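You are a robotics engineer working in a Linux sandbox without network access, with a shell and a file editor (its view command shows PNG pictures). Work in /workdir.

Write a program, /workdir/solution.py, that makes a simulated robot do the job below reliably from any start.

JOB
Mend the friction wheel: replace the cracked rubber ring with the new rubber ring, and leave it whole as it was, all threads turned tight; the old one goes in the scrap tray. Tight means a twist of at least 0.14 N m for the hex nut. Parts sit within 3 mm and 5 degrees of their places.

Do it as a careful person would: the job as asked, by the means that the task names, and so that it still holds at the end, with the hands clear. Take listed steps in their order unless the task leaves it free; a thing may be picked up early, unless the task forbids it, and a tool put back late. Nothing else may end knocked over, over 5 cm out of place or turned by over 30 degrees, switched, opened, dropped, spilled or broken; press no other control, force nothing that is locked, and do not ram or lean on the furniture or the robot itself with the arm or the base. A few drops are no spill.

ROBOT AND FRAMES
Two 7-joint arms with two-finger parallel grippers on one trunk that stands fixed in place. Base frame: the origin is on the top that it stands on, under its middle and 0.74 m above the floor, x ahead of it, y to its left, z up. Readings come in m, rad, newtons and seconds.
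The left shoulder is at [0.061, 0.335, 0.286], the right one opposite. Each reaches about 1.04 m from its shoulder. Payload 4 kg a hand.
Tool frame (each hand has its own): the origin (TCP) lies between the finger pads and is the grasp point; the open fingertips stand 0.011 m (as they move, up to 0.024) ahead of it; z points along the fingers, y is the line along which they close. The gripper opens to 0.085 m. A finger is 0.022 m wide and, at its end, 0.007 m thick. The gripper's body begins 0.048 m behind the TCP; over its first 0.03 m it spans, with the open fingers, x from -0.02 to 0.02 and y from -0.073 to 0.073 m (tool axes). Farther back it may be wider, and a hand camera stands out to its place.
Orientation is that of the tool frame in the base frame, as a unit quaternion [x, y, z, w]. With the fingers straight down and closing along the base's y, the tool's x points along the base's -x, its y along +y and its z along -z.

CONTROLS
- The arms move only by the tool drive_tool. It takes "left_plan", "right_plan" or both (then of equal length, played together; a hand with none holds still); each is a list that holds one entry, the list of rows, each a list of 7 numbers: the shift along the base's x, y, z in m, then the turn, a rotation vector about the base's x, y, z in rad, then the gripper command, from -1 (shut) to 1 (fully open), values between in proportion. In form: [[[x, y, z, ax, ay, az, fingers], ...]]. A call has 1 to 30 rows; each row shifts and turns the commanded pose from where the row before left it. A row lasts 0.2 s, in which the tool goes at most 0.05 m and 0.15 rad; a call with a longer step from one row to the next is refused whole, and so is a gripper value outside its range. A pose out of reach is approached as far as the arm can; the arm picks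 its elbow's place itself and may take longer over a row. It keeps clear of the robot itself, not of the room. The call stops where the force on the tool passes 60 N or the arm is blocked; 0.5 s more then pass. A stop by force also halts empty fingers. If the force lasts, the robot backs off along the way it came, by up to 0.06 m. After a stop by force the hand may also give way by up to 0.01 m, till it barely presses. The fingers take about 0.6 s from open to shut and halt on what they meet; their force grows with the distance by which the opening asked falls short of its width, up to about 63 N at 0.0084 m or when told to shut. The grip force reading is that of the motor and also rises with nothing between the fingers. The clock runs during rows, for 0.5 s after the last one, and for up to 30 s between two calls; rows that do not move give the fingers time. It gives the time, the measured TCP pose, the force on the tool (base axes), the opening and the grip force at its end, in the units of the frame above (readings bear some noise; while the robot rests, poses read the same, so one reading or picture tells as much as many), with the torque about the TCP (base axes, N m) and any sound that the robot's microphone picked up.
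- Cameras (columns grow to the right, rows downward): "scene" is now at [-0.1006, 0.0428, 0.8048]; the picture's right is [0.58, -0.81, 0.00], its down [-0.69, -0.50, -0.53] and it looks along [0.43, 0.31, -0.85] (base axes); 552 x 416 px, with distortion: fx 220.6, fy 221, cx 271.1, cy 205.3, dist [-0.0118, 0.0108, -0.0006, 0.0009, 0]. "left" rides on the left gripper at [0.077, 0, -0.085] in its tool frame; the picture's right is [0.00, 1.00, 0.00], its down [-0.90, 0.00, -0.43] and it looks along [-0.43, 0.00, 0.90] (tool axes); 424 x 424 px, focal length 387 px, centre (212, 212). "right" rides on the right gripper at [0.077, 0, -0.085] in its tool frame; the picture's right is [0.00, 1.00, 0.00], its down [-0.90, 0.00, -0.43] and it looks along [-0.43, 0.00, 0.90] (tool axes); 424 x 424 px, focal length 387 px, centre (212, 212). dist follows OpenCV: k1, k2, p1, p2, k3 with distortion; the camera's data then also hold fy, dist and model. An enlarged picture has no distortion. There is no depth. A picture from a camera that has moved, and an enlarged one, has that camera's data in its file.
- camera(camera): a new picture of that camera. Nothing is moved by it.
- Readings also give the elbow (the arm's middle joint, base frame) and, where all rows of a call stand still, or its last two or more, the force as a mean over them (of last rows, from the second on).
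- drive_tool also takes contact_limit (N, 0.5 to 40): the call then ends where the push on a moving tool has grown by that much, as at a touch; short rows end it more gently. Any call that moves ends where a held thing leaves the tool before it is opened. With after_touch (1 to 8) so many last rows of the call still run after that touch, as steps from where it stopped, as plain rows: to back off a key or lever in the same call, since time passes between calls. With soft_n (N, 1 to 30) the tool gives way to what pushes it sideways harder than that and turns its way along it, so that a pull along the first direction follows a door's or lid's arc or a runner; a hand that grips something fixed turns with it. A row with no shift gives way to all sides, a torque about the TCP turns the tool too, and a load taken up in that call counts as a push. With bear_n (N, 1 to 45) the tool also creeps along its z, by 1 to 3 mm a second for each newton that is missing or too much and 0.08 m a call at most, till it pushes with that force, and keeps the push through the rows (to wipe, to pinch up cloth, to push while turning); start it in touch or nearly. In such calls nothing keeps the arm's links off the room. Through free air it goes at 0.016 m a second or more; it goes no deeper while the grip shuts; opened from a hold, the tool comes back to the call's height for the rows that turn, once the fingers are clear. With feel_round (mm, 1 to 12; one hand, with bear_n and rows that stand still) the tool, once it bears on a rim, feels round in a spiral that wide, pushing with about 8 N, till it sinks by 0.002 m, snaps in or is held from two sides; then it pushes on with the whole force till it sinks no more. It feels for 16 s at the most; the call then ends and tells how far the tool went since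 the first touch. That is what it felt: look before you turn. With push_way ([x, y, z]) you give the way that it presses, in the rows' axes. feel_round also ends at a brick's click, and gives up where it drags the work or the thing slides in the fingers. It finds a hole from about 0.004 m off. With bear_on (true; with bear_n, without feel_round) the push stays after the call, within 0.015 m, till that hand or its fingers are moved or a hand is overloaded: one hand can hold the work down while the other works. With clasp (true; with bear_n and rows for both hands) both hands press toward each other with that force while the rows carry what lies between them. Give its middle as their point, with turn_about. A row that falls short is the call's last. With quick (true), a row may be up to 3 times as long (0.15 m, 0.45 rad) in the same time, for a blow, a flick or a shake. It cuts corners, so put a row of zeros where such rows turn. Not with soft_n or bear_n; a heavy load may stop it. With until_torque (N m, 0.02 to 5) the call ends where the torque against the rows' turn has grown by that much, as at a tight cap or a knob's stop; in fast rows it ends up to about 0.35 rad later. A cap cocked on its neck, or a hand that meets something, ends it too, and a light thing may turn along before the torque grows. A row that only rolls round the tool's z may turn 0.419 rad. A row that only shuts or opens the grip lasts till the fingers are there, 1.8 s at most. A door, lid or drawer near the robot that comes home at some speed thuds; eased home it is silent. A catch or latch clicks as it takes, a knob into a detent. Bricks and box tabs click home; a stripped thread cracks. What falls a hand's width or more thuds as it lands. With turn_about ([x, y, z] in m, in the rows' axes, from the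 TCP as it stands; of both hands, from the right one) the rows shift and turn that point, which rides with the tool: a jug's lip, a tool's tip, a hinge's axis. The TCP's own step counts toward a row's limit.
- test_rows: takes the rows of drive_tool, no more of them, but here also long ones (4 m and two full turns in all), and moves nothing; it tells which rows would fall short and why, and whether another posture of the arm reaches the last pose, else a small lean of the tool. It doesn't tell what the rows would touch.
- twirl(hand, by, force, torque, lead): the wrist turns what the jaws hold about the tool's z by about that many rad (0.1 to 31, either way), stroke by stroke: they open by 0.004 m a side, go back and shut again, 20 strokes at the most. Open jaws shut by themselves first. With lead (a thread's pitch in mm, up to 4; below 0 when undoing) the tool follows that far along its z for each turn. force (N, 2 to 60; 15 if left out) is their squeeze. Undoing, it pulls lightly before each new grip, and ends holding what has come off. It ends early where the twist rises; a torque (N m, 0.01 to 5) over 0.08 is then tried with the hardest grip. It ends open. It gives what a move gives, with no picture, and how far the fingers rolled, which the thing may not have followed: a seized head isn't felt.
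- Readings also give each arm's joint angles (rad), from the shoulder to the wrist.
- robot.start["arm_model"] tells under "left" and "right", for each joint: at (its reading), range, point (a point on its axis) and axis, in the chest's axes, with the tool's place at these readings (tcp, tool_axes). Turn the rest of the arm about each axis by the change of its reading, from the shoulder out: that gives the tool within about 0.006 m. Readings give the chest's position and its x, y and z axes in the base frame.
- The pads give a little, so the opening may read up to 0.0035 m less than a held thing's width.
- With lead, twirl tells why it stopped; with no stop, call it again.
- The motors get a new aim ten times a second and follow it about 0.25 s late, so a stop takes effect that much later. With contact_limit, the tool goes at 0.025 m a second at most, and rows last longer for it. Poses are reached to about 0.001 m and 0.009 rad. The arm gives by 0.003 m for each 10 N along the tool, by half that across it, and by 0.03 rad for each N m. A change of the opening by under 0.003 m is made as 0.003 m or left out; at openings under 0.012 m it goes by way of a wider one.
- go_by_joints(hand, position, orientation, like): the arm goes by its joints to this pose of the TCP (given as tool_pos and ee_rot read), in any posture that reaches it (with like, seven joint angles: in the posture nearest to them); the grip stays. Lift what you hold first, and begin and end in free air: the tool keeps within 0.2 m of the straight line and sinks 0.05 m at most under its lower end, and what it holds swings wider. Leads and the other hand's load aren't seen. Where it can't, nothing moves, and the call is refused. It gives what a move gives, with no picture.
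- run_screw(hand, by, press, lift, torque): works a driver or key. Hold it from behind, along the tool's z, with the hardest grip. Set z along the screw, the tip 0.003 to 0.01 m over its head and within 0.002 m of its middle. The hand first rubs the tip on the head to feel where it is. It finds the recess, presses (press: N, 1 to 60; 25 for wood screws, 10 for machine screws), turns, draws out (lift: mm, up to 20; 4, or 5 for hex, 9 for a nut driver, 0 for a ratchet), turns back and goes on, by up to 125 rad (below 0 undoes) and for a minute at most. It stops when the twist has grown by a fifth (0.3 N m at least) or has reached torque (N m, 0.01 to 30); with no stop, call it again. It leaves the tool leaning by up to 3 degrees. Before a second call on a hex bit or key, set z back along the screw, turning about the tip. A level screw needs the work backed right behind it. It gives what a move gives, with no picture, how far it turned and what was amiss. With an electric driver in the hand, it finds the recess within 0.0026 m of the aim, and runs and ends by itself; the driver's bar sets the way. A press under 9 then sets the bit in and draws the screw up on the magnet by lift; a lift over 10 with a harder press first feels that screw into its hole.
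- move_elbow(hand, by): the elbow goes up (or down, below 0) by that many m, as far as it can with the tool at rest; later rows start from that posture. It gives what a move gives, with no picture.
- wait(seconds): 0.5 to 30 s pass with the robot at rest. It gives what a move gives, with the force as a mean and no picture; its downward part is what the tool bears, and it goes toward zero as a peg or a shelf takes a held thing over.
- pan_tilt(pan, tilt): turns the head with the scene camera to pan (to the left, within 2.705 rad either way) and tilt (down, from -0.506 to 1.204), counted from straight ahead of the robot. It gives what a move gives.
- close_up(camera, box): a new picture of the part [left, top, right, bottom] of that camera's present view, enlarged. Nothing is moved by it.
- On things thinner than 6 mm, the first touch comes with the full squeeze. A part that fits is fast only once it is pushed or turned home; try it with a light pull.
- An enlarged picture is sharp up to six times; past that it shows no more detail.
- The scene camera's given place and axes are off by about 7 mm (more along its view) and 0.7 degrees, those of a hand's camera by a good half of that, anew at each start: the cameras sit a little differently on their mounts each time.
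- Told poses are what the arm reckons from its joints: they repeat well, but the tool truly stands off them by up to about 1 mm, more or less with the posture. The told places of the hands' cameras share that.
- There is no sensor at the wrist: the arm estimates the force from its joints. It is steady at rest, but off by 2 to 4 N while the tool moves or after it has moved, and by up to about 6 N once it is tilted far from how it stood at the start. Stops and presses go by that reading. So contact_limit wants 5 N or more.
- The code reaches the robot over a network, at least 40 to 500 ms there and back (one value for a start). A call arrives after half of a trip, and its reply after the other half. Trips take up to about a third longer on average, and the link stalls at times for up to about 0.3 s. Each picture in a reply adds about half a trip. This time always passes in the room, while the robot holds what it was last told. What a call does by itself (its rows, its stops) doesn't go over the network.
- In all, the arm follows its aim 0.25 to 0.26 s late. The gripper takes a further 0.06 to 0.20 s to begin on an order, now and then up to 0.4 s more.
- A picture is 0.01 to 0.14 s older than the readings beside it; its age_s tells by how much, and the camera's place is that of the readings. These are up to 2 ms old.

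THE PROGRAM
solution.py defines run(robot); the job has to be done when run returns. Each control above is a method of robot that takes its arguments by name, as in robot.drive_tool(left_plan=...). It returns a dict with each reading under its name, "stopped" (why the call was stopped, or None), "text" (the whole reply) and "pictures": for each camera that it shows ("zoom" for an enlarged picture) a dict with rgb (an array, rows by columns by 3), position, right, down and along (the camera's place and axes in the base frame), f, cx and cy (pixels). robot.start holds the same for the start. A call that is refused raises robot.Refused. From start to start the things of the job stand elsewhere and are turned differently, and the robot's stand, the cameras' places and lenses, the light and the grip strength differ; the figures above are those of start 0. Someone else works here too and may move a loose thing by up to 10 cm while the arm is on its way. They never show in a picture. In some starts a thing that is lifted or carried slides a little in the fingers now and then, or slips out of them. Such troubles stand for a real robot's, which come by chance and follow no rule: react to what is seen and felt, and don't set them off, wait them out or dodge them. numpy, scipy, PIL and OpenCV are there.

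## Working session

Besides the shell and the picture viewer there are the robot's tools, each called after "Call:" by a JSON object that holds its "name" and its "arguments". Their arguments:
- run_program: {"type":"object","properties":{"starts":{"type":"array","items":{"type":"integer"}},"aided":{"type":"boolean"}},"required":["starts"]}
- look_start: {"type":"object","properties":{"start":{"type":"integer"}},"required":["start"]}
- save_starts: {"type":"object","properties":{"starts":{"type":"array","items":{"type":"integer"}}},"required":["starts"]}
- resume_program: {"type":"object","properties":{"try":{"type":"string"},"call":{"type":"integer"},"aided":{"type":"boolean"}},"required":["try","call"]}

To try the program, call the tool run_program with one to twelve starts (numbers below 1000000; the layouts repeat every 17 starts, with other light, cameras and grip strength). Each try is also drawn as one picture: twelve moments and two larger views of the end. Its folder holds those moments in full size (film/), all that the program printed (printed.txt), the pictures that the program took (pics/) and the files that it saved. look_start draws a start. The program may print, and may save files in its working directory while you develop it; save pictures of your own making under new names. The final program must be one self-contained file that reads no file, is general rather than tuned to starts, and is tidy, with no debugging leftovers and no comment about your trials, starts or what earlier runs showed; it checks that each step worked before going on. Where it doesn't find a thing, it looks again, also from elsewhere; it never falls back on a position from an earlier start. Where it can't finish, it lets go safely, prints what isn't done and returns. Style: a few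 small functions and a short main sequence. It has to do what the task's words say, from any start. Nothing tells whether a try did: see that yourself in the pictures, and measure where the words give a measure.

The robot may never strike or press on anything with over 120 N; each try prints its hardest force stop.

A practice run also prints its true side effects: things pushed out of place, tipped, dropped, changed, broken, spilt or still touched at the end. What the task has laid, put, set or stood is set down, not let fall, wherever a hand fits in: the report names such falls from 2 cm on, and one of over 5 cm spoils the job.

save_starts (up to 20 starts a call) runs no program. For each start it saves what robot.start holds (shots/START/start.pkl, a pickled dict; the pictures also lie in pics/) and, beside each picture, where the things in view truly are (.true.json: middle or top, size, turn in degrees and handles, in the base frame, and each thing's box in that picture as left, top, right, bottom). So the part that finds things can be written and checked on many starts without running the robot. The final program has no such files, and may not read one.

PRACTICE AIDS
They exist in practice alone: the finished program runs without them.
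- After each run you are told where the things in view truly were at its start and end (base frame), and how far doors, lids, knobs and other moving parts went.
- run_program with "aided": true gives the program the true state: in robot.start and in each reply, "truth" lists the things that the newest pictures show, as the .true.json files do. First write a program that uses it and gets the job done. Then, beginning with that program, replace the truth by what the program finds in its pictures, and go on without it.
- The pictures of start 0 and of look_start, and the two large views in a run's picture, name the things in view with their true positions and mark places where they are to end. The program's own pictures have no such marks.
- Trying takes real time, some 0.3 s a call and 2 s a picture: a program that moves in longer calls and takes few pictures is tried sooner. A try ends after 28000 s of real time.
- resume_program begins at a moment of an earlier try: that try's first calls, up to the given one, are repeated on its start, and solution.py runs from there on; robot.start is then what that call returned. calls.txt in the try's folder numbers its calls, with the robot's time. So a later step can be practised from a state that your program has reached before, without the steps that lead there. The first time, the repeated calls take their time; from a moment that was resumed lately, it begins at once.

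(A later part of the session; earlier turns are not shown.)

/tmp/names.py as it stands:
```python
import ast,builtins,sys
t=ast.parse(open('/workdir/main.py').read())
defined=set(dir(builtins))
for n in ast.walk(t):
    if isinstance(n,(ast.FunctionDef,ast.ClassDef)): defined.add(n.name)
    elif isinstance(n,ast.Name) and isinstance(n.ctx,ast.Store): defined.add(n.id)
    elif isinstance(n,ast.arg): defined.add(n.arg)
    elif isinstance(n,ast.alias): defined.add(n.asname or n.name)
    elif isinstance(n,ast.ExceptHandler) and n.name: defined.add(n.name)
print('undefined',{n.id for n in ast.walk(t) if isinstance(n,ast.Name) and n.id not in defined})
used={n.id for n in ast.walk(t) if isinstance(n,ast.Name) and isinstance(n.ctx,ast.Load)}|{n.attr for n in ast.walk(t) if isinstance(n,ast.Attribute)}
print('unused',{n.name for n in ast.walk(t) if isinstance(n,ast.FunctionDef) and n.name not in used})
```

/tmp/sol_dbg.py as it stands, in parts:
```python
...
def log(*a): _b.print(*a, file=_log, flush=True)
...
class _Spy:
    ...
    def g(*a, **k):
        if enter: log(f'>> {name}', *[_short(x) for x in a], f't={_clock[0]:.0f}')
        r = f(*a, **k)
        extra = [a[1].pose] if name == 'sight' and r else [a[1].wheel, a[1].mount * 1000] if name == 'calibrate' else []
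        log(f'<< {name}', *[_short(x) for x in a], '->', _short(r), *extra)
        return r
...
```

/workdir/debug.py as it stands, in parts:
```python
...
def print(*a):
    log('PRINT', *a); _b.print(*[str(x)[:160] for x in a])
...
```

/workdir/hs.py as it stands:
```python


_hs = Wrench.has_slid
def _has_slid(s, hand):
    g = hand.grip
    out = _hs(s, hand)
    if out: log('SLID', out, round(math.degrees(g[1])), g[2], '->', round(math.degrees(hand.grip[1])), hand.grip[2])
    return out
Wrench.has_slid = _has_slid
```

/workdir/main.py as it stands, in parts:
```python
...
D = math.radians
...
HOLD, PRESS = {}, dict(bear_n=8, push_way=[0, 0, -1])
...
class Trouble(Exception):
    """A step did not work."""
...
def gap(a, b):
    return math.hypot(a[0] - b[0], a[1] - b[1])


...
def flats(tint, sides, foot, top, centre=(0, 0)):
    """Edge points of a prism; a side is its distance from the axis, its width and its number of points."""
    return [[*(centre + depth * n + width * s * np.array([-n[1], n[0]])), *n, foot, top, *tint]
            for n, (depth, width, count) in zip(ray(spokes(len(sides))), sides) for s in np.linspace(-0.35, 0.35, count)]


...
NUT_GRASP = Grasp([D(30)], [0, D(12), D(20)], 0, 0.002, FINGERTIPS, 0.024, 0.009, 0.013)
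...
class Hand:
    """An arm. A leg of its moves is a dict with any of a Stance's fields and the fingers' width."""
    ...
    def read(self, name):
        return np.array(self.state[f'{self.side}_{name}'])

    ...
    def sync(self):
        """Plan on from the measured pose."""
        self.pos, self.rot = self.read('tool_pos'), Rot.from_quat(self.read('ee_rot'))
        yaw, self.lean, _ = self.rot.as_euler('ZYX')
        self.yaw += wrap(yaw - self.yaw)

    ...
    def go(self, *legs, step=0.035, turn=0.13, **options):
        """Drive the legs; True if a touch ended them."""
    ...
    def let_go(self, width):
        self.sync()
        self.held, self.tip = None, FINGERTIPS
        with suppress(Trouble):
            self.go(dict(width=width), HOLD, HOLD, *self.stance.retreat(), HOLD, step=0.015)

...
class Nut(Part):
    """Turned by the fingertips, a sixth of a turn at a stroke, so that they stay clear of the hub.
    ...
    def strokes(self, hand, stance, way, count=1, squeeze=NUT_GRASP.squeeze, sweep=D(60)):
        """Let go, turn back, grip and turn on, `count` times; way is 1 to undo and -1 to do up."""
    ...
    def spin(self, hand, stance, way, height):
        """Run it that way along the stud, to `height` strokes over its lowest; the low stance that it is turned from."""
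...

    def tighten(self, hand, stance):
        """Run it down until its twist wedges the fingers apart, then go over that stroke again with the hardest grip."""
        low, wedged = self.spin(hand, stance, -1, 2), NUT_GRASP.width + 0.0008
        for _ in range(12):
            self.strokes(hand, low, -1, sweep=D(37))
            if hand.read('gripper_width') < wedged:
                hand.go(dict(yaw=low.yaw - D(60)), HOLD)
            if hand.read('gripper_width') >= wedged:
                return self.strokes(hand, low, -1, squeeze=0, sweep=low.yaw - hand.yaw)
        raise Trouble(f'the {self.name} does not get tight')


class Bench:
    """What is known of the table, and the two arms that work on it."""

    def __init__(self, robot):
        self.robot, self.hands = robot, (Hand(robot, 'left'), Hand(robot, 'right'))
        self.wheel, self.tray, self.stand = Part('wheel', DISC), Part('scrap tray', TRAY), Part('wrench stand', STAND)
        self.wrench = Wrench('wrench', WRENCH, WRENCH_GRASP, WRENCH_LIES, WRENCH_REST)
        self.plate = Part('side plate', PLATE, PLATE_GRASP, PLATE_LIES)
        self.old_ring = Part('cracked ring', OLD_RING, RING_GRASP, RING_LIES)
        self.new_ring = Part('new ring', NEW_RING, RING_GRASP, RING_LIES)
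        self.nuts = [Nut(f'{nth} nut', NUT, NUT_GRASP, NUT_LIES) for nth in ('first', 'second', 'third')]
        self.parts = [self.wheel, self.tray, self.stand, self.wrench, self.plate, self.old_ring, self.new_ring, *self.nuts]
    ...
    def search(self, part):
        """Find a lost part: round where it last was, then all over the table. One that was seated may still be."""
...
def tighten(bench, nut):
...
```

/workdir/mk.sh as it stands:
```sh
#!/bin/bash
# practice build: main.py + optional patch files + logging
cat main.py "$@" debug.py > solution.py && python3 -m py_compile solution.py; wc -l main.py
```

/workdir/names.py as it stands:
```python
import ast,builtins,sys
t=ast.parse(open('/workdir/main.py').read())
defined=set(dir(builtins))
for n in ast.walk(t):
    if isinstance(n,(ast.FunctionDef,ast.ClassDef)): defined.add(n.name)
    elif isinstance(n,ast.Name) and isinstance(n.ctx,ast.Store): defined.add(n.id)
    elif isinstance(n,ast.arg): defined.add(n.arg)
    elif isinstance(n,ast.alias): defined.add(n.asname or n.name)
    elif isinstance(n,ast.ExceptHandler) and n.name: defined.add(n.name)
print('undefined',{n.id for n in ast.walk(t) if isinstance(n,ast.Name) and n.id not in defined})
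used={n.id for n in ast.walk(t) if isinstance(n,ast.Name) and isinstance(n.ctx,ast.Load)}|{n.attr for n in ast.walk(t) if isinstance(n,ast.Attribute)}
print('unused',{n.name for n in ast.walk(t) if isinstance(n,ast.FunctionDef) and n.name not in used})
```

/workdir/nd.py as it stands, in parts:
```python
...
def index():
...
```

```bash
cd /workdir && cat tq3.py; tail -42 runs/081_start404/calls.txt | tr '\n' ';'; ls runs/081_start404/pics | grep png | tail -30 | tr '\n' ' '
```

```text
_tg0 = Nut.tighten
def _tighten(self, hand, stance):
    _tg0(self, hand, stance)
    log('TQ', 'sweep %.0f' % math.degrees(stance.yaw - hand.yaw), 'w%.4f' % hand.read('gripper_width'), 'g%.0f' % hand.read('grasp_force'), 'Tz %.2f' % hand.read('ft_torque')[2])
Nut.tighten = _tighten
609 1382.1 s drive_tool;610 1390.1 s drive_tool;611 1391.5 s drive_tool;612 1399.5 s drive_tool;613 1401.0 s drive_tool;614 1409.0 s drive_tool;615 1410.4 s drive_tool;616 1418.6 s drive_tool;617 1420.0 s drive_tool;618 1428.3 s drive_tool;619 1429.7 s drive_tool;620 1438.2 s drive_tool;621 1439.8 s drive_tool;622 1448.3 s drive_tool;623 1449.7 s drive_tool;624 1453.0 s drive_tool;625 1457.2 s drive_tool;626 1459.4 s drive_tool;627 1460.2 s drive_tool;628 1461.8 s drive_tool;629 1462.6 s drive_tool;630 1464.0 s drive_tool;631 1466.2 s drive_tool;632 1467.0 s drive_tool;633 1475.3 s drive_tool;634 1476.9 s drive_tool;635 1485.5 s drive_tool;636 1489.9 s drive_tool;637 1492.0 s drive_tool;638 1492.8 s drive_tool;639 1494.4 s drive_tool;640 1495.2 s drive_tool;641 1496.8 s drive_tool;642 1499.0 s drive_tool;643 1499.8 s drive_tool;644 1502.1 s drive_tool;645 1503.3 s drive_tool;646 1505.8 s drive_tool;647 1508.6 s drive_tool;648 1510.8 s drive_tool;649 1516.2 s drive_tool;650 1521.9 s go_by_joints;043_left.png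 048_left.png 052_left.png 060_left.png 069_left.png 078_left.png 093_left.png 184_right.png 187_right.png 190_right.png 193_right.png 206_right.png 210_right.png 219_right.png 301_right.png 380_right.png 392_right.png 395_right.png 407_right.png 411_right.png 415_right.png 424_right.png 427_right.png 430_right.png 433_right.png 470_right.png 481_right.png 502_right.png 506_right.png 522_right.png 
```

View /workdir/runs/081_start404/film.png

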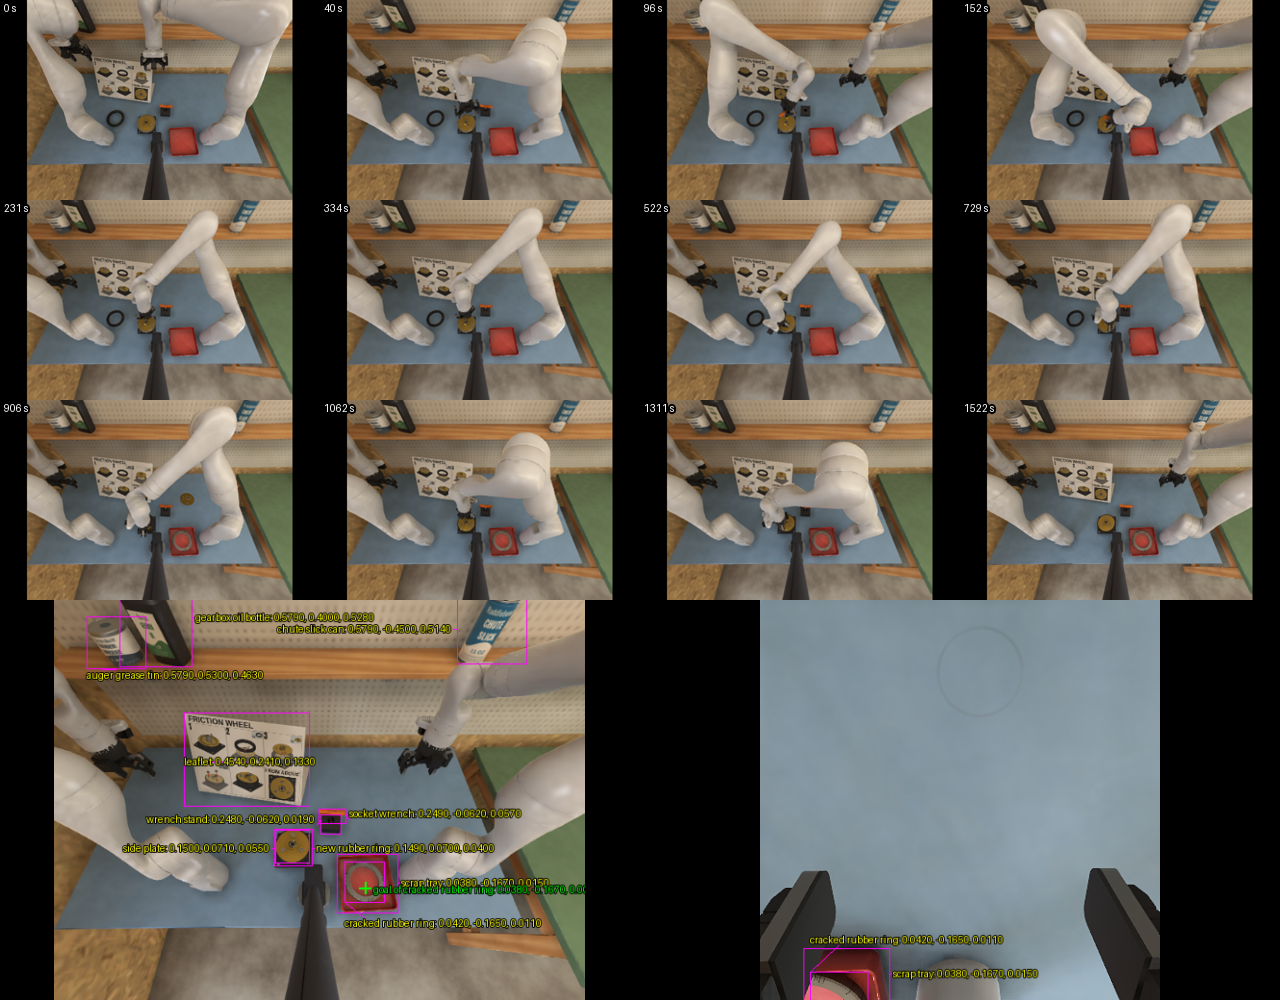

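```bash
cd /workdir && cat main.py > solution.py && cat >> solution.py <<'EOF'


class _R:
    def __init__(s, r, start): s._r, s.start = r, start
    def __getattr__(s, n): return getattr(s._r, n)
def run(robot):
    np.set_printoptions(precision=4, suppress=True)
    side = 'right' if robot.start['right_gripper_width'] < 0.03 else 'left'
    h = Hand(robot, side)
    def rep(tag):
        r = robot.camera(camera=side)
        print(tag, 'yaw %.1f' % math.degrees(h.yaw), 'w', h.read('gripper_width'), 'Tz', h.read('ft_torque')[2], [(t['centre'], t['yaw'], t.get('tilt')) for t in r['truth'] if 'nut' in t['name'] and gap(t['centre'], h.point) < 0.01])
    h.width = 0; rep('held')
    y = h.yaw
    h.go(dict(width=0.024), HOLD, HOLD); h.sync(); rep('open')
    h.go(dict(yaw=y + D(10)), HOLD, dict(width=0), HOLD, HOLD); h.sync(); rep('regrip')
    for k in range(5):
        h.go(dict(yaw=h.yaw - D(5)), HOLD, HOLD, HOLD); rep('turn')
    h.let_go(0.05); h.go(dict(lean=D(20)), HOLD)
    robot.close_up(camera=side, box=[100, 60, 330, 290])
EOF
```

```text
(no output)
```

Call:
{"name": "resume_program", "arguments": {"try": "runs/081_start404", "call": 646, "aided": true}}

```text
start 404: the program ran to its end; ended at 1522 s after 18 calls; force stops 0; side effects: none; picture: runs/082_start404/film.png
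truly, at the start (base frame, m): new rubber ring middle [0.198, 0.299, 0.007], turned -74.0 degrees; side plate middle [0.15, 0.07, 0.056], turned -90.0 degrees; cracked rubber ring middle [0.15, 0.07, 0.04], turned -90.0 degrees; scrap top [0.038, -0.167, 0.004], turned -88.0 degrees; gearbox oil bottle middle [0.579, 0.4, 0.528], turned -107.0 degrees; socket wrench middle [0.248, -0.062, 0.057], turned -94.0 degrees; leaflet middle [0.454, 0.241, 0.133], turned -99.0 degrees; wrench stand middle [0.248, -0.062, 0.019], turned -94.0 degrees
truly, at the end (base frame, m): new rubber ring middle [0.149, 0.07, 0.04], turned -6.0 degrees; side plate middle [0.15, 0.071, 0.055], turned -90.0 degrees; hex nut middle [0.185, 0.07, 0.055], turned -32.0 degrees; hex nut middle [0.133, 0.1, 0.055], turned -93.0 degrees; hex nut middle [0.133, 0.04, 0.056], turned -112.0 degrees; cracked rubber ring middle [0.042, -0.165, 0.011], turned -151.0 degrees; scrap tray middle [0.038, -0.167, 0.015], turned -88.0 degrees; leaflet middle [0.454, 0.241, 0.133], turned -99.0 degrees; auger grease tin middle [0.579, 0.53, 0.463], turned -89.0 degrees; gearbox oil bottle middle [0.579, 0.4, 0.528], turned -107.0 degrees
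held yaw 53.1 w 0.0127 Tz -0.11 [([0.132, 0.04, 0.056], -97.0, 0)]
open yaw 53.5 w 0.024 Tz -0.06 [([0.133, 0.04, 0.056], -97.0, 0)]
regrip yaw 62.9 w 0.0127 Tz -0.11 [([0.132, 0.04, 0.056], -87.0, 0)]
turn yaw 57.9 w 0.0127 Tz 0.0 [([0.132, 0.04, 0.056], -92.0, 0)]
turn yaw 52.9 w 0.0127 Tz -0.11 [([0.132, 0.04, 0.056], -97.0, 0)]
turn yaw 47.9 w 0.0127 Tz -0.08 [([0.132, 0.04, 0.056], -102.0, 0)]
turn yaw 42.9 w 0.0127 Tz -0.02 [([0.132, 0.04, 0.056], -107.0, 0)]
turn yaw 37.9 w 0.0127 Tz -0.06 [([0.132, 0.04, 0.056], -112.0, 0)]
```

```bash
cd /workdir && grep -h "^TQ" runs/*/log.txt | tr '\n' ';' | cut -c1-2500; echo; cat > fin.py <<'EOF'
import glob, re, sys
for f in sorted(glob.glob('runs/%s_*/log.txt' % sys.argv[1])):
    L = open(f).read().split('\n'); out = []; cur = None
    for l in L:
        if l.startswith('>> spin') and re.search(r'\s-1 2 ', l): cur = []; out.append(cur)
        elif l.startswith('<< spin') and cur is not None: cur.append('|')
        elif cur and l.startswith('   #') and 'drive' in l:
            m = re.search(r'y(-?\d+) l(-?\d+) w([\d.]+) g(\d+)', l)
            if float(m[3]) < 0.02: cur.append('%.1f%s' % (float(m[3]) * 1000, '*' if int(m[4]) > 45 else ''))
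        elif l.startswith(('>> bring', '>> park', 'PRINT', '<< choose')): cur = None
    print(f[5:17], '  '.join(' '.join(c) for c in out))
EOF
python3 fin.py 073; python3 fin.py 069
```

```text
TQ light 30 w0.0147 g29 Tz 0.01 [108.0];TQ hard 35 w0.0136 g56 Tz 0.42 [89.0];TQ open w0.0240 g0 Tz 0.11 [89.0];TQ light 30 w0.0143 g30 Tz -0.13 [105.0];TQ hard 40 w0.0136 g57 Tz 0.40 [85.0];TQ open w0.0244 g0 Tz -0.15 [85.0];TQ light 30 w0.0143 g27 Tz 0.19 [103.0];TQ hard 45 w0.0141 g57 Tz 0.29 [83.0];TQ open w0.0244 g0 Tz -0.02 [83.0];TQ light 30 w0.0144 g30 Tz 0.21 [107.0];TQ hard 35 w0.0137 g62 Tz 0.24 [89.0];TQ open w0.0239 g0 Tz -0.11 [89.0];TQ light 30 w0.0144 g28 Tz 0.13 [105.0];TQ hard 40 w0.0133 g63 Tz 0.53 [84.0];TQ open w0.0239 g0 Tz 0.01 [84.0];TQ light 30 w0.0141 g26 Tz 0.20 [102.0];TQ hard 45 w0.0137 g63 Tz 0.78 [81.0];TQ open w0.0239 g0 Tz 0.10 [81.0];TQ light 30 w0.0149 g32 Tz 0.23 [-72.0];TQ hard 35 w0.0132 g67 Tz 0.43 [-91.0];TQ open w0.0241 g0 Tz 0.03 [-91.0];TQ light 30 w0.0145 g30 Tz 0.17 [-76.0];TQ hard 40 w0.0135 g66 Tz 0.36 [-96.0];TQ open w0.0241 g0 Tz 0.06 [-96.0];TQ light 30 w0.0145 g29 Tz 0.13 [-78.0];TQ hard 45 w0.0135 g66 Tz 0.53 [-100.0];TQ open w0.0244 g0 Tz 0.12 [-100.0];TQ light 30 w0.0147 g31 Tz 0.11 [108.0];TQ hard 35 w0.0134 g57 Tz 0.47 [89.0];TQ open w0.0240 g0 Tz 0.06 [89.0];TQ light 30 w0.0144 g28 Tz 0.33 [103.0];TQ hard 40 w0.0134 g56 Tz 0.33 [85.0];TQ open w0.0243 g0 Tz 0.08 [85.0];TQ light 30 w0.0141 g24 Tz -0.05 [101.0];TQ hard 45 w0.0134 g57 Tz 0.33 [81.0];TQ open w0.0240 g0 Tz 0.09 [81.0];TQ sweep 37 w0.0136 g70 Tz 0.48;TQ sweep 37 w0.0133 g71 Tz 0.38;TQ sweep 37 w0.0133 g71 Tz 0.42;TQ sweep 37 w0.0136 g62 Tz 0.44;TQ sweep 37 w0.0133 g62 Tz 0.31;TQ sweep 37 w0.0133 g63 Tz 0.45;TQ sweep 37 w0.0135 g58 Tz 0.51;TQ sweep 37 w0.0133 g58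 Tz 0.42;TQ sweep 37 w0.0133 g58 Tz 0.31;TQ sweep 37 w0.0136 g70 Tz 0.55;TQ sweep 37 w0.0131 g70 Tz 0.55;TQ sweep 37 w0.0131 g70 Tz 0.48;TQ sweep 37 w0.0131 g56 Tz 0.78;TQ sweep 37 w0.0131 g55 Tz 0.41;TQ sweep 37 w0.0137 g56 Tz 0.71;TQ sweep 37 w0.0136 g60 Tz 0.55;TQ sweep 37 w0.0133 g60 Tz 0.59;TQ sweep 37 w0.0133 g60 Tz 0.42;TQ sweep 37 w0.0136 g58 Tz 0.44;TQ sweep 37 w0.0132 g57 Tz 0.28;TQ sweep 37 w0.0136 g58 Tz 0.37;TQ sweep 37 w0.0136 g55 Tz 0.67;TQ sweep 37 w0.0132 g55 Tz 0.55;TQ sweep 37 w0.0136 g55 Tz 0.40;TQ sweep 37 w0.0135 g54 Tz 0.41;TQ sweep 37 w0.0132 g54 Tz 0.31;TQ sweep 37 w0.0135 g54 Tz 0.26;TQ sweep 37 w0.0132 g69 Tz 0.42;TQ sweep 37 w0.0132 g69 Tz 0.25;TQ sweep 37 w0.0132 g68 Tz 0.34;TQ sweep 37 w0.0135 g58 Tz 0.34;TQ sweep 37 w0.0132 g57 Tz 0.31;TQ sweep 37 w0.0132 g57 Tz 0.15;TQ sweep 37 w0.0137 g60 Tz 0.27;TQ sweep 37 w0.0132 g60 Tz -0.01;TQ sweep 37 w0.0132 g6

073_start372 | 12.7 12.7 12.7 12.7 12.7 12.7 14.9 13.6*  | 12.7 13.3 14.9 13.3*  | 12.7 12.7 12.7 12.7 14.9 13.3*
073_start373 | 12.8 12.8 12.8 13.3 14.8 13.6*  | 12.8 12.8 12.8 12.8 14.8 13.3*  | 12.8 12.8 12.8 12.8 12.8 12.8 12.8 12.8 14.8 13.3*
073_start374 | 12.7 12.7 12.7 13.3 14.8 13.5*  | 12.7 12.7 12.7 12.7 12.7 12.7 14.8 13.3*  | 12.7 12.7 12.7 12.7 12.7 12.7 12.7 12.7 14.8 13.3*
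073_start375 | 12.8 12.8 12.8 12.8 12.8 12.8 14.4 13.6*  | 12.8 12.8 12.8 12.8 12.8 12.8 14.4 13.1*  | 12.8 12.8 12.8 12.8 12.8 12.8 14.4 13.1*
073_start376 | 12.8 12.8 12.8 12.8 12.8 12.8 12.8 12.8 14.8 13.1*  | 14.8 13.1*  | 12.8 12.8 14.4 13.7*
073_start377 | 12.9 12.9 12.9 12.9 12.9 12.9 12.9 12.9 15.0 13.6*  | 12.9 12.9 12.9 12.9 14.3 13.3*  | 12.9 12.9 12.9 12.9 12.9 12.9 12.9 12.9 14.3 13.3*
073_start378 | 12.8 12.8 12.8 12.8 12.8 12.8 14.4 13.6*  | 12.8 12.8 12.8 12.8 12.8 12.8 14.4 13.2*  | 13.2 12.8 12.8 12.8 12.8 12.8 12.8 12.8 12.8 12.8 12.8 12.8 12.8 12.8 12.8 12.8 14.4 13.6*
073_start379 | 12.8 12.8 12.8 13.2 14.7 13.6*  | 12.8 12.8 12.8 12.8 12.8 13.2 14.7 13.2*  | 12.8 12.8 13.2 13.2 12.8 12.8 12.8 12.8 14.7 13.6*
073_start381 | 12.7 12.7 12.7 12.7 12.7 12.7 14.9 13.5*  | 12.7 12.7 12.7 12.7 12.7 12.7 12.7 12.7 14.3 13.2*  | 12.7 12.7 12.7 12.7 12.7 12.7 12.7 12.7 14.9 13.5*
073_start382 | 12.7 12.7 12.7 12.7 12.7 12.7 12.7 12.7 14.9 13.2*  | 12.7 12.7 12.7 13.2 14.9 13.2*  | 12.7 12.7 12.7 12.7 12.7 12.7 12.7 12.7 14.9 13.2*
073_start383 | 12.9 12.9 12.9 12.9 12.9 12.9 12.9 12.9 14.9 13.5*  | 12.9 12.9 12.9 12.9 14.9 13.2*  | 12.9 12.9 12.9 12.9 12.9 12.9 12.9 12.9 14.9 13.2*
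073_start384 | 12.8 12.8 12.8 12.8 12.8 12.8 14.7 13.7*  | 12.8 12.8 12.8 12.8 14.1 13.2*  | 12.8 12.8 12.8 12.8 12.8 12.8 12.8 12.8 14.5 13.2*
069_start359 | 12.7 12.7 12.7 12.7 12.7 12.7 14.3 14.8*  | 12.7 12.7 12.7 12.7 12.7 12.7 14.3 14.8*  | 12.7 12.7 12.7 12.7 14.0 14.8*
069_start360 | 12.8 12.8 12.8 12.8 12.8 12.8 14.3 14.7*  | 12.8 12.8 12.8 12.8 12.8 12.8 14.3 14.7*  | 12.8 12.8 12.8 12.8 12.8 12.8 12.8 12.8 14.1 14.7*
069_start361 | 12.8 12.8 12.8 12.8 12.8 12.8 12.8 12.8 14.0 14.8*  | 12.8 12.8 12.8 12.8 14.0 14.8*  | 12.8 12.8 12.8 12.8 12.8 12.8 12.8 12.8 12.8 12.8 12.8 12.8 12.8 12.8 12.8 12.8 12.8 12.8 13.6 14.8* 14.4*
069_start362 | 12.7 12.7 12.7 12.7 12.7 12.7 14.4 14.9*  | 12.7 12.7 12.7 12.7 12.7 12.7 12.7 12.7 13.9 14.9*  | 12.7 12.7 12.7 12.7 13.9 14.9*
069_start364 | 12.7 12.7 12.7 12.7 12.7 12.7 14.4 14.8*  | 12.7 12.7 12.7 12.7 12.7 13.3 14.4 14.8*  | 12.7 12.7 12.7 12.7 12.7 12.7 14.4 14.8*
069_start365 | 12.9 12.9 12.9 12.9 12.9 13.3 14.4 14.8*  | 12.9 12.9 12.9 12.9 12.9 12.9 12.9 12.9 12.9 12.9 14.4 14.8*  | 12.9 12.9 12.9 12.9 12.9 12.9 14.4 14.8*
069_start366 | 12.9 12.9 12.9 12.9 12.9 12.9 12.9 12.9 12.9 12.9 12.9 12.9 14.3 14.8*  | 12.9 12.9 12.9 12.9 12.9 13.2 14.3 14.8*  | 14.3 14.8*
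069_start367 | 12.9 13.2 14.5 14.9*  | 12.9 12.9 12.9 12.9 14.5 14.9*  | 12.9 12.9 12.9 12.9 13.9 14.9*
069_start368 | 12.8 12.8 12.8 12.8 12.8 13.1 14.4 14.7*  | 12.8 12.8 12.8 12.8 12.8 12.8 14.4 14.7*  | 12.8 12.8 12.8 12.8 12.8 12.8 12.8 12.8 12.8 12.8 14.4 14.7*
069_start369 | 12.9 12.9 12.9 12.9 14.0 14.7*  | 12.9 12.9 12.9 12.9 12.9 12.9 13.6 14.7 14.7*  | 12.9 12.9 12.9 12.9 12.9 12.9 13.6 14.7 14.7*
069_start370 | 12.7 12.7 12.7 12.7 12.7 13.3 14.8 14.8*  | 12.7 12.7 12.7 12.7 12.7 12.7 14.3 14.8*  | 12.7 12.7 12.7 12.7 12.7 12.7 14.0 14.3*
069_start371 | 12.7 12.7 12.7 12.7 12.7 12.7 12.7 12.7 14.4 14.8*  | 12.7 12.7 12.7 12.7 12.7 12.7 14.0 14.4*  | 12.7 12.7 12.7 12.7 12.7 12.7 14.0 14.4*
```

```bash
cd /workdir && python3 - <<'EOF'
s = open('main.py').read()
a = s.index('    def tighten(self, hand, stance):'); b = s.index('class Bench:')
s = s[:a] + '''    def tighten(self, hand, stance):
        """Run it down until its twist wedges the fingers apart, then go over that stroke again with the hardest grip.

        A loose nut that is caught by its corners parts the fingers too, so it has to hold once more from its flats.
        """
        def wedged():
            return hand.read('gripper_width') > NUT_GRASP.width + 0.0008

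        def holds_until(yaw):
            hand.go(dict(width=NUT_GRASP.squeeze), HOLD, dict(yaw=yaw), HOLD)
            return wedged()

        low = self.spin(hand, stance, -1, 2)
        for _ in range(12):
            self.strokes(hand, low, -1, sweep=D(37))
            if wedged() or holds_until(low.yaw - D(60)):
                self.strokes(hand, low, -1, squeeze=0, sweep=low.yaw - hand.yaw)
                if holds_until(hand.yaw - D(23)):
                    return
        raise Trouble(f'the {self.name} does not get tight')


''' + s[b:]
open('main.py', 'w').write(s)
EOF
cat > tq4.py <<'EOF'


_tg0 = Nut.tighten
def _tighten(self, hand, stance):
    _tg0(self, hand, stance)
    r = hand.robot.camera(camera=hand.side)
    log('TQ', 'w%.4f' % hand.read('gripper_width'), 'Tz %.2f' % hand.read('ft_torque')[2], [(t['centre'][2], t['yaw']) for t in r.get('truth', []) if 'nut' in t['name'] and gap(t['centre'], hand.point) < 0.01])
Nut.tighten = _tighten
EOF
./mk.sh hs.py tq4.py; python3 names.py
```

```text
1307 main.py
undefined set()
unused {'run', '__init__'}
```

Call:
{"name": "run_program", "arguments": {"starts": [404,399,406,389,391,409,410,411], "aided": true}}

```text
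start 404: the program ran to its end; ended at 1980 s after 878 calls; force stops 0; side effects: none; picture: runs/083_start404/film.png
truly, at the start (base frame, m): new rubber ring middle [0.198, 0.299, 0.007], turned -74.0 degrees; side plate middle [0.15, 0.07, 0.056], turned -90.0 degrees; cracked rubber ring middle [0.15, 0.07, 0.04], turned -90.0 degrees; scrap top [0.038, -0.167, 0.004], turned -88.0 degrees; gearbox oil bottle middle [0.579, 0.4, 0.528], turned -107.0 degrees; socket wrench middle [0.248, -0.062, 0.057], turned -94.0 degrees; leaflet middle [0.454, 0.241, 0.133], turned -99.0 degrees; wrench stand middle [0.248, -0.062, 0.019], turned -94.0 degrees
truly, at the end (base frame, m): new rubber ring middle [0.15, 0.07, 0.04], turned -117.0 degrees; side plate middle [0.15, 0.071, 0.055], turned -90.0 degrees; hex nut middle [0.185, 0.07, 0.055], turned -93.0 degrees; hex nut middle [0.132, 0.04, 0.055], turned -95.0 degrees; cracked rubber ring middle [0.035, -0.163, 0.028], turned -141.0 degrees; scrap top [0.039, -0.167, 0.004], turned -87.0 degrees; wrench stand middle [0.248, -0.062, 0.019], turned -94.0 degrees; leaflet middle [0.454, 0.241, 0.133], turned -99.0 degrees; socket wrench middle [0.089, -0.134, 0.021], turned 175.0 degrees; auger grease tin middle [0.579, 0.53, 0.463], turned -89.0 degrees; scrap tray middle [0.039, -0.167, 0.015], turned -87.0 degrees; chute slick can middle [0.579, -0.45, 0.514], turned -106.0 degrees; gearbox oil bottle middle [0.579, 0.4, 0.528], turned -107.0 degrees
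Trying again: the right arm stopped: stopped in row 4 (right hand): the held thing left the tool; the commanded pose is now the measured one
Trying again: the right arm stopped: stopped in row 15 (right hand): the held thing left the tool; the commanded pose is now the measured one
Trying again: the right arm stopped: stopped in row 4 (right hand): the held thing left the tool; the commanded pose is now the measured one
Trying again: the right arm stopped: stopped in row 28 (right hand): the held thing left the tool; the commanded pose is now the measured one
The wheel is mended.

start 399: the program ran to its end; ended at 1571 s after 588 calls; force stops 0; side effects: none; picture: runs/083_start399/film.png
truly, at the start (base frame, m): new rubber ring middle [0.322, -0.415, 0.007], turned 73.0 degrees; side plate middle [0.2, -0.32, 0.056], turned 90.0 degrees; cracked rubber ring middle [0.2, -0.32, 0.04], turned 90.0 degrees; scrap top [0.278, -0.138, 0.004], turned 83.0 degrees; scrap tray middle [0.278, -0.138, 0.015], turned 83.0 degrees
truly, at the end (base frame, m): new rubber ring middle [0.201, -0.319, 0.04], turned 49.0 degrees; side plate middle [0.201, -0.32, 0.055], turned 90.0 degrees; hex nut middle [0.165, -0.32, 0.055], turned -33.0 degrees; hex nut middle [0.217, -0.35, 0.055], turned 87.0 degrees; hex nut middle [0.218, -0.29, 0.055], turned 85.0 degrees; cracked rubber ring middle [0.277, -0.138, 0.011], turned 23.0 degrees; scrap top [0.278, -0.138, 0.004], turned 83.0 degrees
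The wheel is mended.

start 406: the program ran to its end; ended at 1422 s after 586 calls; force stops 0; side effects: none; picture: runs/083_start406/film.png
truly, at the start (base frame, m): new rubber ring middle [0.316, -0.381, 0.007], turned -159.0 degrees; side plate middle [0.2, -0.27, 0.056], turned 90.0 degrees; hex nut middle [0.165, -0.27, 0.055], turned 90.0 degrees; hex nut middle [0.217, -0.3, 0.055], turned 90.0 degrees; cracked rubber ring middle [0.2, -0.27, 0.04], turned 90.0 degrees; scrap top [0.17, 0.054, 0.004], turned 93.0 degrees
truly, at the end (base frame, m): new rubber ring middle [0.201, -0.27, 0.04], turned 115.0 degrees; side plate middle [0.199, -0.27, 0.055], turned 90.0 degrees; hex nut middle [0.165, -0.27, 0.055], turned 87.0 degrees; hex nut middle [0.217, -0.3, 0.055], turned 88.0 degrees; hex nut middle [0.217, -0.24, 0.055], turned 86.0 degrees; cracked rubber ring middle [0.169, 0.052, 0.011], turned 33.0 degrees; scrap top [0.17, 0.054, 0.004], turned 93.0 degrees; scrap tray middle [0.17, 0.054, 0.015], turned 93.0 degrees
The wheel is mended.

start 389: the program ran to its end; ended at 1533 s after 621 calls; force stops 0; side effects: none; picture: runs/083_start389/film.png
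truly, at the start (base frame, m): new rubber ring middle [0.316, -0.381, 0.007], turned -159.0 degrees; side plate middle [0.2, -0.27, 0.056], turned 90.0 degrees; cracked rubber ring middle [0.2, -0.27, 0.04], turned 90.0 degrees; scrap top [0.17, 0.054, 0.004], turned 93.0 degrees; socket wrench middle [0.074, -0.167, 0.057], turned 119.0 degrees; scrap tray middle [0.17, 0.054, 0.015], turned 93.0 degrees; wrench stand middle [0.074, -0.167, 0.019], turned 119.0 degrees
truly, at the end (base frame, m): new rubber ring middle [0.2, -0.269, 0.04], turned 134.0 degrees; side plate middle [0.201, -0.27, 0.055], turned 90.0 degrees; hex nut middle [0.165, -0.27, 0.055], turned 87.0 degrees; hex nut middle [0.217, -0.3, 0.055], turned 88.0 degrees; hex nut middle [0.217, -0.24, 0.055], turned -33.0 degrees; cracked rubber ring middle [0.171, 0.055, 0.011], turned 34.0 degrees; scrap top [0.17, 0.054, 0.004], turned 93.0 degrees; scrap tray middle [0.17, 0.054, 0.015], turned 93.0 degrees
Trying again: the left arm stopped: stopped in row 8 (left hand): the held thing left the tool; the commanded pose is now the measured one
The wheel is mended.

start 391: the program ran to its end; ended at 1548 s after 655 calls; force stops 0; side effects: none; picture: runs/083_start391/film.png
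truly, at the start (base frame, m): new rubber ring middle [0.259, 0.083, 0.007], turned 17.0 degrees; side plate middle [0.2, 0.28, 0.056], turned 90.0 degrees; hex nut middle [0.165, 0.28, 0.055], turned 90.0 degrees; hex nut middle [0.218, 0.25, 0.055], turned 90.0 degrees; hex nut middle [0.218, 0.31, 0.055], turned 90.0 degrees; cracked rubber ring middle [0.2, 0.28, 0.04], turned 90.0 degrees; scrap tray middle [0.24, 0.617, 0.015], turned 74.0 degrees; socket wrench middle [0.073, 0.467, 0.057], turned 85.0 degrees; wrench stand middle [0.073, 0.467, 0.019], turned 85.0 degrees
truly, at the end (base frame, m): new rubber ring middle [0.201, 0.279, 0.04], turned 63.0 degrees; side plate middle [0.2, 0.28, 0.055], turned 90.0 degrees; hex nut middle [0.165, 0.28, 0.055], turned 87.0 degrees; hex nut middle [0.218, 0.25, 0.055], turned 89.0 degrees; hex nut middle [0.218, 0.31, 0.055], turned 86.0 degrees; cracked rubber ring middle [0.242, 0.62, 0.011], turned -138.0 degrees; scrap top [0.24, 0.617, 0.004], turned 74.0 degrees; scrap tray middle [0.24, 0.617, 0.015], turned 74.0 degrees; wrench stand middle [0.073, 0.467, 0.019], turned 85.0 degrees
Trying again: the right arm stopped: stopped in row 7 (right hand): the held thing left the tool; the commanded pose is now the measured one
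Trying again: the right arm stopped: stopped in row 7 (right hand): the held thing left the tool; the commanded pose is now the measured one
The wheel is mended.

start 409: the program ran to its end; ended at 1516 s after 625 calls; force stops 0; side effects: none; picture: runs/083_start409/film.png
truly, at the start (base frame, m): new rubber ring middle [0.243, -0.515, 0.007], turned 154.0 degrees; side plate middle [0.2, -0.27, 0.056], turned 90.0 degrees; cracked rubber ring middle [0.2, -0.27, 0.04], turned 90.0 degrees; scrap top [0.255, -0.07, 0.004], turned 65.0 degrees; scrap tray middle [0.255, -0.07, 0.015], turned 65.0 degrees
truly, at the end (base frame, m): new rubber ring middle [0.201, -0.27, 0.04], turned -175.0 degrees; side plate middle [0.2, -0.27, 0.055], turned 90.0 degrees; hex nut middle [0.165, -0.27, 0.055], turned -92.0 degrees; hex nut middle [0.217, -0.3, 0.055], turned 89.0 degrees; hex nut middle [0.218, -0.24, 0.055], turned 87.0 degrees; cracked rubber ring middle [0.253, -0.071, 0.011], turned 95.0 degrees; scrap top [0.255, -0.07, 0.004], turned 65.0 degrees; leaflet middle [-0.1, -0.422, 0.133], turned 92.0 degrees
The wheel is mended.

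start 410: the program ran to its end; ended at 1862 s after 664 calls; force stops 0; side effects: none; picture: runs/083_start410/film.png
truly, at the start (base frame, m): new rubber ring middle [0.248, -0.514, 0.007], turned 108.0 degrees; side plate middle [0.2, -0.32, 0.056], turned 90.0 degrees; hex nut middle [0.165, -0.32, 0.055], turned 90.0 degrees; hex nut middle [0.217, -0.35, 0.055], turned 90.0 degrees; hex nut middle [0.217, -0.29, 0.055], turned 90.0 degrees; cracked rubber ring middle [0.2, -0.32, 0.04], turned 90.0 degrees; scrap top [0.278, -0.074, 0.004], turned 113.0 degrees; scrap tray middle [0.278, -0.074, 0.015], turned 113.0 degrees
truly, at the end (base frame, m): new rubber ring middle [0.2, -0.32, 0.04], turned 137.0 degrees; side plate middle [0.2, -0.32, 0.055], turned 91.0 degrees; hex nut middle [0.165, -0.32, 0.055], turned 87.0 degrees; hex nut middle [0.217, -0.35, 0.055], turned 88.0 degrees; hex nut middle [0.217, -0.29, 0.055], turned 87.0 degrees; cracked rubber ring middle [0.279, -0.072, 0.011], turned 33.0 degrees; scrap top [0.278, -0.074, 0.004], turned 113.0 degrees
Trying again: the left arm stopped: stopped in row 12 (left hand): the held thing left the tool; the commanded pose is now the measured one
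The wheel is mended.

start 411: the program ran to its end; ended at 1734 s after 699 calls; force stops 0; side effects: none; picture: runs/083_start411/film.png
truly, at the start (base frame, m): new rubber ring middle [0.195, -0.504, 0.007], turned -45.0 degrees; side plate middle [0.2, -0.32, 0.056], turned 90.0 degrees; cracked rubber ring middle [0.2, -0.32, 0.04], turned 90.0 degrees; scrap top [0.282, -0.014, 0.004], turned 118.0 degrees; scrap tray middle [0.282, -0.014, 0.015], turned 118.0 degrees
truly, at the end (base frame, m): new rubber ring middle [0.2, -0.32, 0.04], turned 17.0 degrees; side plate middle [0.2, -0.32, 0.055], turned 90.0 degrees; hex nut middle [0.165, -0.32, 0.055], turned 87.0 degrees; hex nut middle [0.217, -0.35, 0.055], turned 88.0 degrees; hex nut middle [0.217, -0.29, 0.055], turned 86.0 degrees; cracked rubber ring middle [0.284, -0.017, 0.011], turned 40.0 degrees; scrap top [0.283, -0.015, 0.004], turned 118.0 degrees; leaflet middle [-0.111, -0.439, 0.133], turned 94.0 degrees; scrap tray middle [0.283, -0.015, 0.015], turned 118.0 degrees
Trying again: the left arm stopped: stopped in row 6 (left hand): the held thing left the tool; the commanded pose is now the measured one
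The wheel is mended.
```

```bash
cd /workdir && python3 fin.py 083 | sed -E 's/(12\.[6-9] )+/~ /g'; grep -h "^TQ" runs/083_*/log.txt | tr '\n' ';'; echo; grep -nE "^>> (take|bring|search|set_aside|break|recover)|<< put|<< break|SLID|PRINT|<< release" runs/083_start404/log.txt | cut -c1-130 | sed -n 1,62p | sed -E 's/ +/ /g'
```

```text
083_start389 | ~ 14.8 13.7* 14.8  | ~ 14.8 13.3* 14.8  | ~ 14.8 13.7* 14.8
083_start391 | ~ 13.2 14.9 13.5* 14.9  | ~ 14.9 13.2* 14.9  | ~ 14.9 13.2* 14.9
083_start399 | ~ 14.3 13.7* 14.8*  | ~ 14.3 13.2* 14.8  | 13.2 ~ 14.3 13.2* 14.8
083_start404 | ~ 14.4 13.2* 14.9*  | ~ 13.9 13.2* 14.9*  | 13.2 ~ 13.9 13.2* 14.9*
083_start406 | ~ 14.3* 13.2* 14.9*  | ~ 14.0* 13.2* 14.9*  | ~ 14.0 13.2* 14.9*
083_start409 | ~ 14.8 13.6* 14.8  | ~ 14.8 13.2* 14.8  | ~ 14.8 13.6* 14.8
083_start410 | ~ 14.8 13.7* 14.8  | ~ 14.8 13.1* 14.8  | ~ 14.8 13.1* 14.8
083_start411 | ~ 14.9 13.2* 14.9  | ~ 14.9 13.2* 14.9  | ~ 14.4 13.2* 14.9
TQ w0.0148 Tz -0.04 [(0.055, 87.0)];TQ w0.0148 Tz 0.00 [(0.055, -33.0)];TQ w0.0148 Tz 0.27 [(0.055, 87.0)];TQ w0.0149 Tz -0.12 [(0.055, 88.0)];TQ w0.0149 Tz 0.20 [(0.055, 85.0)];TQ w0.0149 Tz 0.13 [(0.055, 87.0)];TQ w0.0148 Tz 0.17 [(0.055, 87.0)];TQ w0.0148 Tz 0.21 [(0.055, 85.0)];TQ w0.0148 Tz 0.11 [(0.055, -33.0)];TQ w0.0149 Tz 0.14 [(0.055, -93.0)];TQ w0.0149 Tz 0.08 [(0.055, -93.0)];TQ w0.0149 Tz 0.06 [(0.055, -95.0)];TQ w0.0149 Tz 0.07 [(0.055, 87.0)];TQ w0.0149 Tz 0.06 [(0.055, 85.0)];TQ w0.0149 Tz 0.21 [(0.055, 87.0)];TQ w0.0148 Tz 0.07 [(0.055, 88.0)];TQ w0.0148 Tz 0.05 [(0.055, 87.0)];TQ w0.0148 Tz 0.30 [(0.055, -92.0)];TQ w0.0148 Tz 0.27 [(0.055, 87.0)];TQ w0.0148 Tz 0.32 [(0.055, 86.0)];TQ w0.0148 Tz 0.23 [(0.055, 87.0)];TQ w0.0149 Tz -0.08 [(0.055, 87.0)];TQ w0.0149 Tz 0.14 [(0.055, 85.0)];TQ w0.0149 Tz -0.02 [(0.055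, 87.0)];
44:>> bring wrench t=72
46:>> take left wrench 0.0000 0.4363 [ 0.2631 -0.0612 0.006 ] y-94 l25 t=72
52:>> take left wrench 0.0000 0.4363 [ 0.2484 -0.0622 0.006 ] y-93 l25 t=77
60:>> break_loose left 0 t=86
63:SLID True 25 [ 0.0381 -0. 0.0818] -> -17 [-0.0132 -0. 0.11 ]
66:<< put left -> -0.0010
67:<< break_loose left 0 -> False
70:SLID True -17 [-0.0132 -0. 0.11 ] -> 0 [ 0.0036 -0. 0.1142]
76:<< put left -> 0.0280
79:>> set_aside left t=125
83:SLID True 0 [ 0.0036 -0. 0.1142] -> -11 [-0.0073 -0. 0.1137]
86:<< put left -> -0.0032
88:<< release left -> None
92:>> search wrench stand t=134
111:>> take right wrench 3.1416 0.4363 [ 0.2386 -0.1971 0. ] y120 l25 t=150
119:>> break_loose right 0 t=164
123:<< put right -> -0.0002
131:<< break_loose right 0 -> True
132:>> break_loose right 1 t=208
136:<< put right -> -0.0001
143:<< break_loose right 1 -> False
147:<< put right -> -0.0022
149:<< release right -> None
154:>> take left wrench 0.0000 0.4363 [ 0.0903 -0.116 0.006 ] y-88 l25 t=265
163:>> break_loose left 1 t=282
167:<< put left -> 0.0010
171:<< break_loose left 1 -> True
172:>> break_loose left 2 t=297
176:<< put left -> 0.0019
180:<< break_loose left 2 -> True
184:<< put left -> -0.0001
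186:<< release left -> None
188:>> bring first nut t=323
195:>> take right first nut 0.5236 0.0000 [0.1866 0.0712 0.0575] y30 l0 t=331
277:>> set_aside right t=513
281:<< put right -> 0.0005
283:<< release right -> None
288:>> bring second nut t=523
291:>> take right second nut 0.5236 0.0000 [0.1341 0.1015 0.0575] y150 l0 t=523
368:>> set_aside right t=691
372:<< put right -> 0.0009
374:<< release right -> None
379:>> bring third nut t=703
382:>> take right third nut 0.5236 0.0000 [0.1341 0.0409 0.0575] y90 l0 t=703
459:>> set_aside right t=869
463:<< put right -> 0.0008
465:<< release right -> None
470:>> bring side plate t=879
473:>> take right side plate 1.0472 0.0000 [0.1492 0.0711 0.047 ] y60 l0 t=879
479:>> set_aside right t=888
483:<< put right -> 0.0004
485:<< release right -> None
490:>> bring cracked ring t=900
491:>> search scrap tray t=900
499:>> take right cracked ring -1.5708 0.3491 [0.1492 0.0711 0.033 ] y-15 l20 t=904
506:PRINT Trying again: the right arm stopped: stopped in row 4 (right hand): the held thing left the tool; the commanded pose is 
507:>> recover cracked ring t=919
510:>> search cracked ring t=922
523:>> take right cracked ring -1.5708 0.3491 [0.1776 0.0762 0.0345] y189 l-15 t=939
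534:<< put right -> 0.0839
536:>> set_aside right t=964
539:PRINT Trying again: the right arm stopped: stopped in row 15 (right hand): the held thing left the tool; the commanded pose is
```

```bash
cd /workdir && sed -n 61,110p runs/083_start404/log.txt | cut -c1-235 | sed -E 's/ +/ /g; s/q \[[^]]*\]//; s/stopped in row.*/TOUCH/'
```

```text
 #47 drive l t=89 tip [0.1844 0.0697 0.0905] y-120 l25 w0.0161 g71 F [ 1 0 -2]  
 #48 camera left ('socket ', [0.196, 0.09, 0.125], -120.0, 39)
SLID True 25 [ 0.0381 -0. 0.0818] -> -17 [-0.0132 -0. 0.11 ]
 #50 drive l t=92 tip [0.1474 0.0555 0.1325] y-160 l-17 w0.0161 g70 F [ 1 3 -1]  
 #51 drive l t=94 tip [0.1856 0.0704 0.059 ] y-160 l-16 w0.0161 g71 F [1 2 2]  contact_limit=7 TOUCH
<< put left -> -0.0010
<< break_loose left 0 -> False
 #53 drive l t=98 tip [ 0.2482 -0.0627 0.0917] y-94 l-17 w0.0161 g71 F [2 3 0]  
 #54 camera left ('hex nut', [0.185, 0.07, 0.055], -89.0, 0) ('hex nut', [0.132, 0.1, 0.055], -90.0, 0) ('hex nut', [0.132, 0.04, 0.055], -90.0, 0) ('socket ', [0.249, -0.064, 0.144], -94.0, 3)
SLID True -17 [-0.0132 -0. 0.11 ] -> 0 [ 0.0036 -0. 0.1142]
 #56 drive l t=100 tip [ 0.2502 -0.0459 0.0669] y-94 l-0 w0.0161 g71 F [0 2 1]  
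 #57 drive l t=102 tip [ 0.248 -0.0626 0.0341] y-94 l-0 w0.0161 g70 F [1 1 2]  contact_limit=7 TOUCH
 #58 drive l t=103 tip [ 0.2485 -0.0621 0.037 ] y-94 l-0 w0.0161 g71 F [ 0 2 -1]  
 #59 drive l t=105 tip [ 0.2478 -0.0635 0.034 ] y-94 l-0 w0.0161 g70 F [1 0 1]  contact_limit=7 TOUCH
 #60 drive l t=106 tip [ 0.2483 -0.0619 0.0367] y-94 l-0 w0.0161 g71 F [1 2 0]  
<< put left -> 0.0280
 #61 drive l t=123 tip [ 0.2502 -0.0686 0.034 ] y-94 l-0 w0.0161 g71 F [0 0 9]  feel_round=10 bear_n=8 
 #62 drive l t=125 tip [ 0.2502 -0.0668 0.0499] y-94 l0 w0.0161 g70 F [ 2 2 -2]  contact_limit=20 
>> set_aside left t=125
<< spots wrench ['left'] 6 [0.28 0.16 0. ]
 #64 drive l t=127 tip [ 0.2394 -0.2005 0.063 ] y-60 l-0 w0.0161 g70 F [ 1 1 -2]  
 #65 camera left ('socket ', [0.24, -0.2, 0.116], -60.0, 14)
SLID True 0 [ 0.0036 -0. 0.1142] -> -11 [-0.0073 -0. 0.1137]
 #67 drive l t=129 tip [ 0.2455 -0.2094 0.0314] y-60 l-11 w0.0161 g71 F [ 1 1 -1]  
 #68 drive l t=132 tip [ 0.2403 -0.2008 -0.0032] y-60 l-11 w0.0161 g71 F [2 1 2]  contact_limit=7 TOUCH
<< put left -> -0.0032
 #69 drive l t=134 tip [ 0.2348 -0.1921 0.1357] y-60 l-11 w0.0400 g0 F [ 2 1 -2]  
<< release left -> None
 #70 camera left ('socket ', [0.239, -0.197, 0.051], -60.0, 1)
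<< sight wrench -> True [ 0.2386 -0.1971 0. -1.0419 0. ]
<< set_aside left -> None
>> search wrench stand t=134
>> find wrench stand t=134
>> park left t=134
 #71 drive l t=141 tip [0.3339 0.5409 0.17 ] y-2 l-0 w0.0400 g0 F [2 0 0]  
 #72 drive l t=143 tip [0.3375 0.5658 0.1704] y-0 l0 w0.0852 g0 F [ 2 -1 1]  
<< park left -> None
 #74 drive r t=146 tip [ 0.2476 -0.0633 0.1852] y60 l0 w0.0852 g0 F [1 2 1]  
 #75 camera right ('socket ', [0.239, -0.198, 0.051], -60.0, 0)
<< sight wrench stand 0.6000 -> True [ 0.0903 -0.116 0. -1.543 0. ]
<< find wrench stand -> 
<< search wrench stand -> None
>> park right t=146
 #76 drive r t=150 tip [ 0.3508 -0.334 0.1701] y0 l-0 w0.0852 g0 F [1 1 0]  
<< park right -> None
 test: fall short: row 11, 12, 13 (row 11: the arm would meet the other arm; short by 0.033 m and 0.052 rad; no clear posture reaches the
<< choose_grip left wrench -> None
>> park left t=150
<< park left -> None
<< choose_grip right wrench -> (3.1416 0.4363 [ 0.2386 -0.1971 0. ] y120 l25)
```

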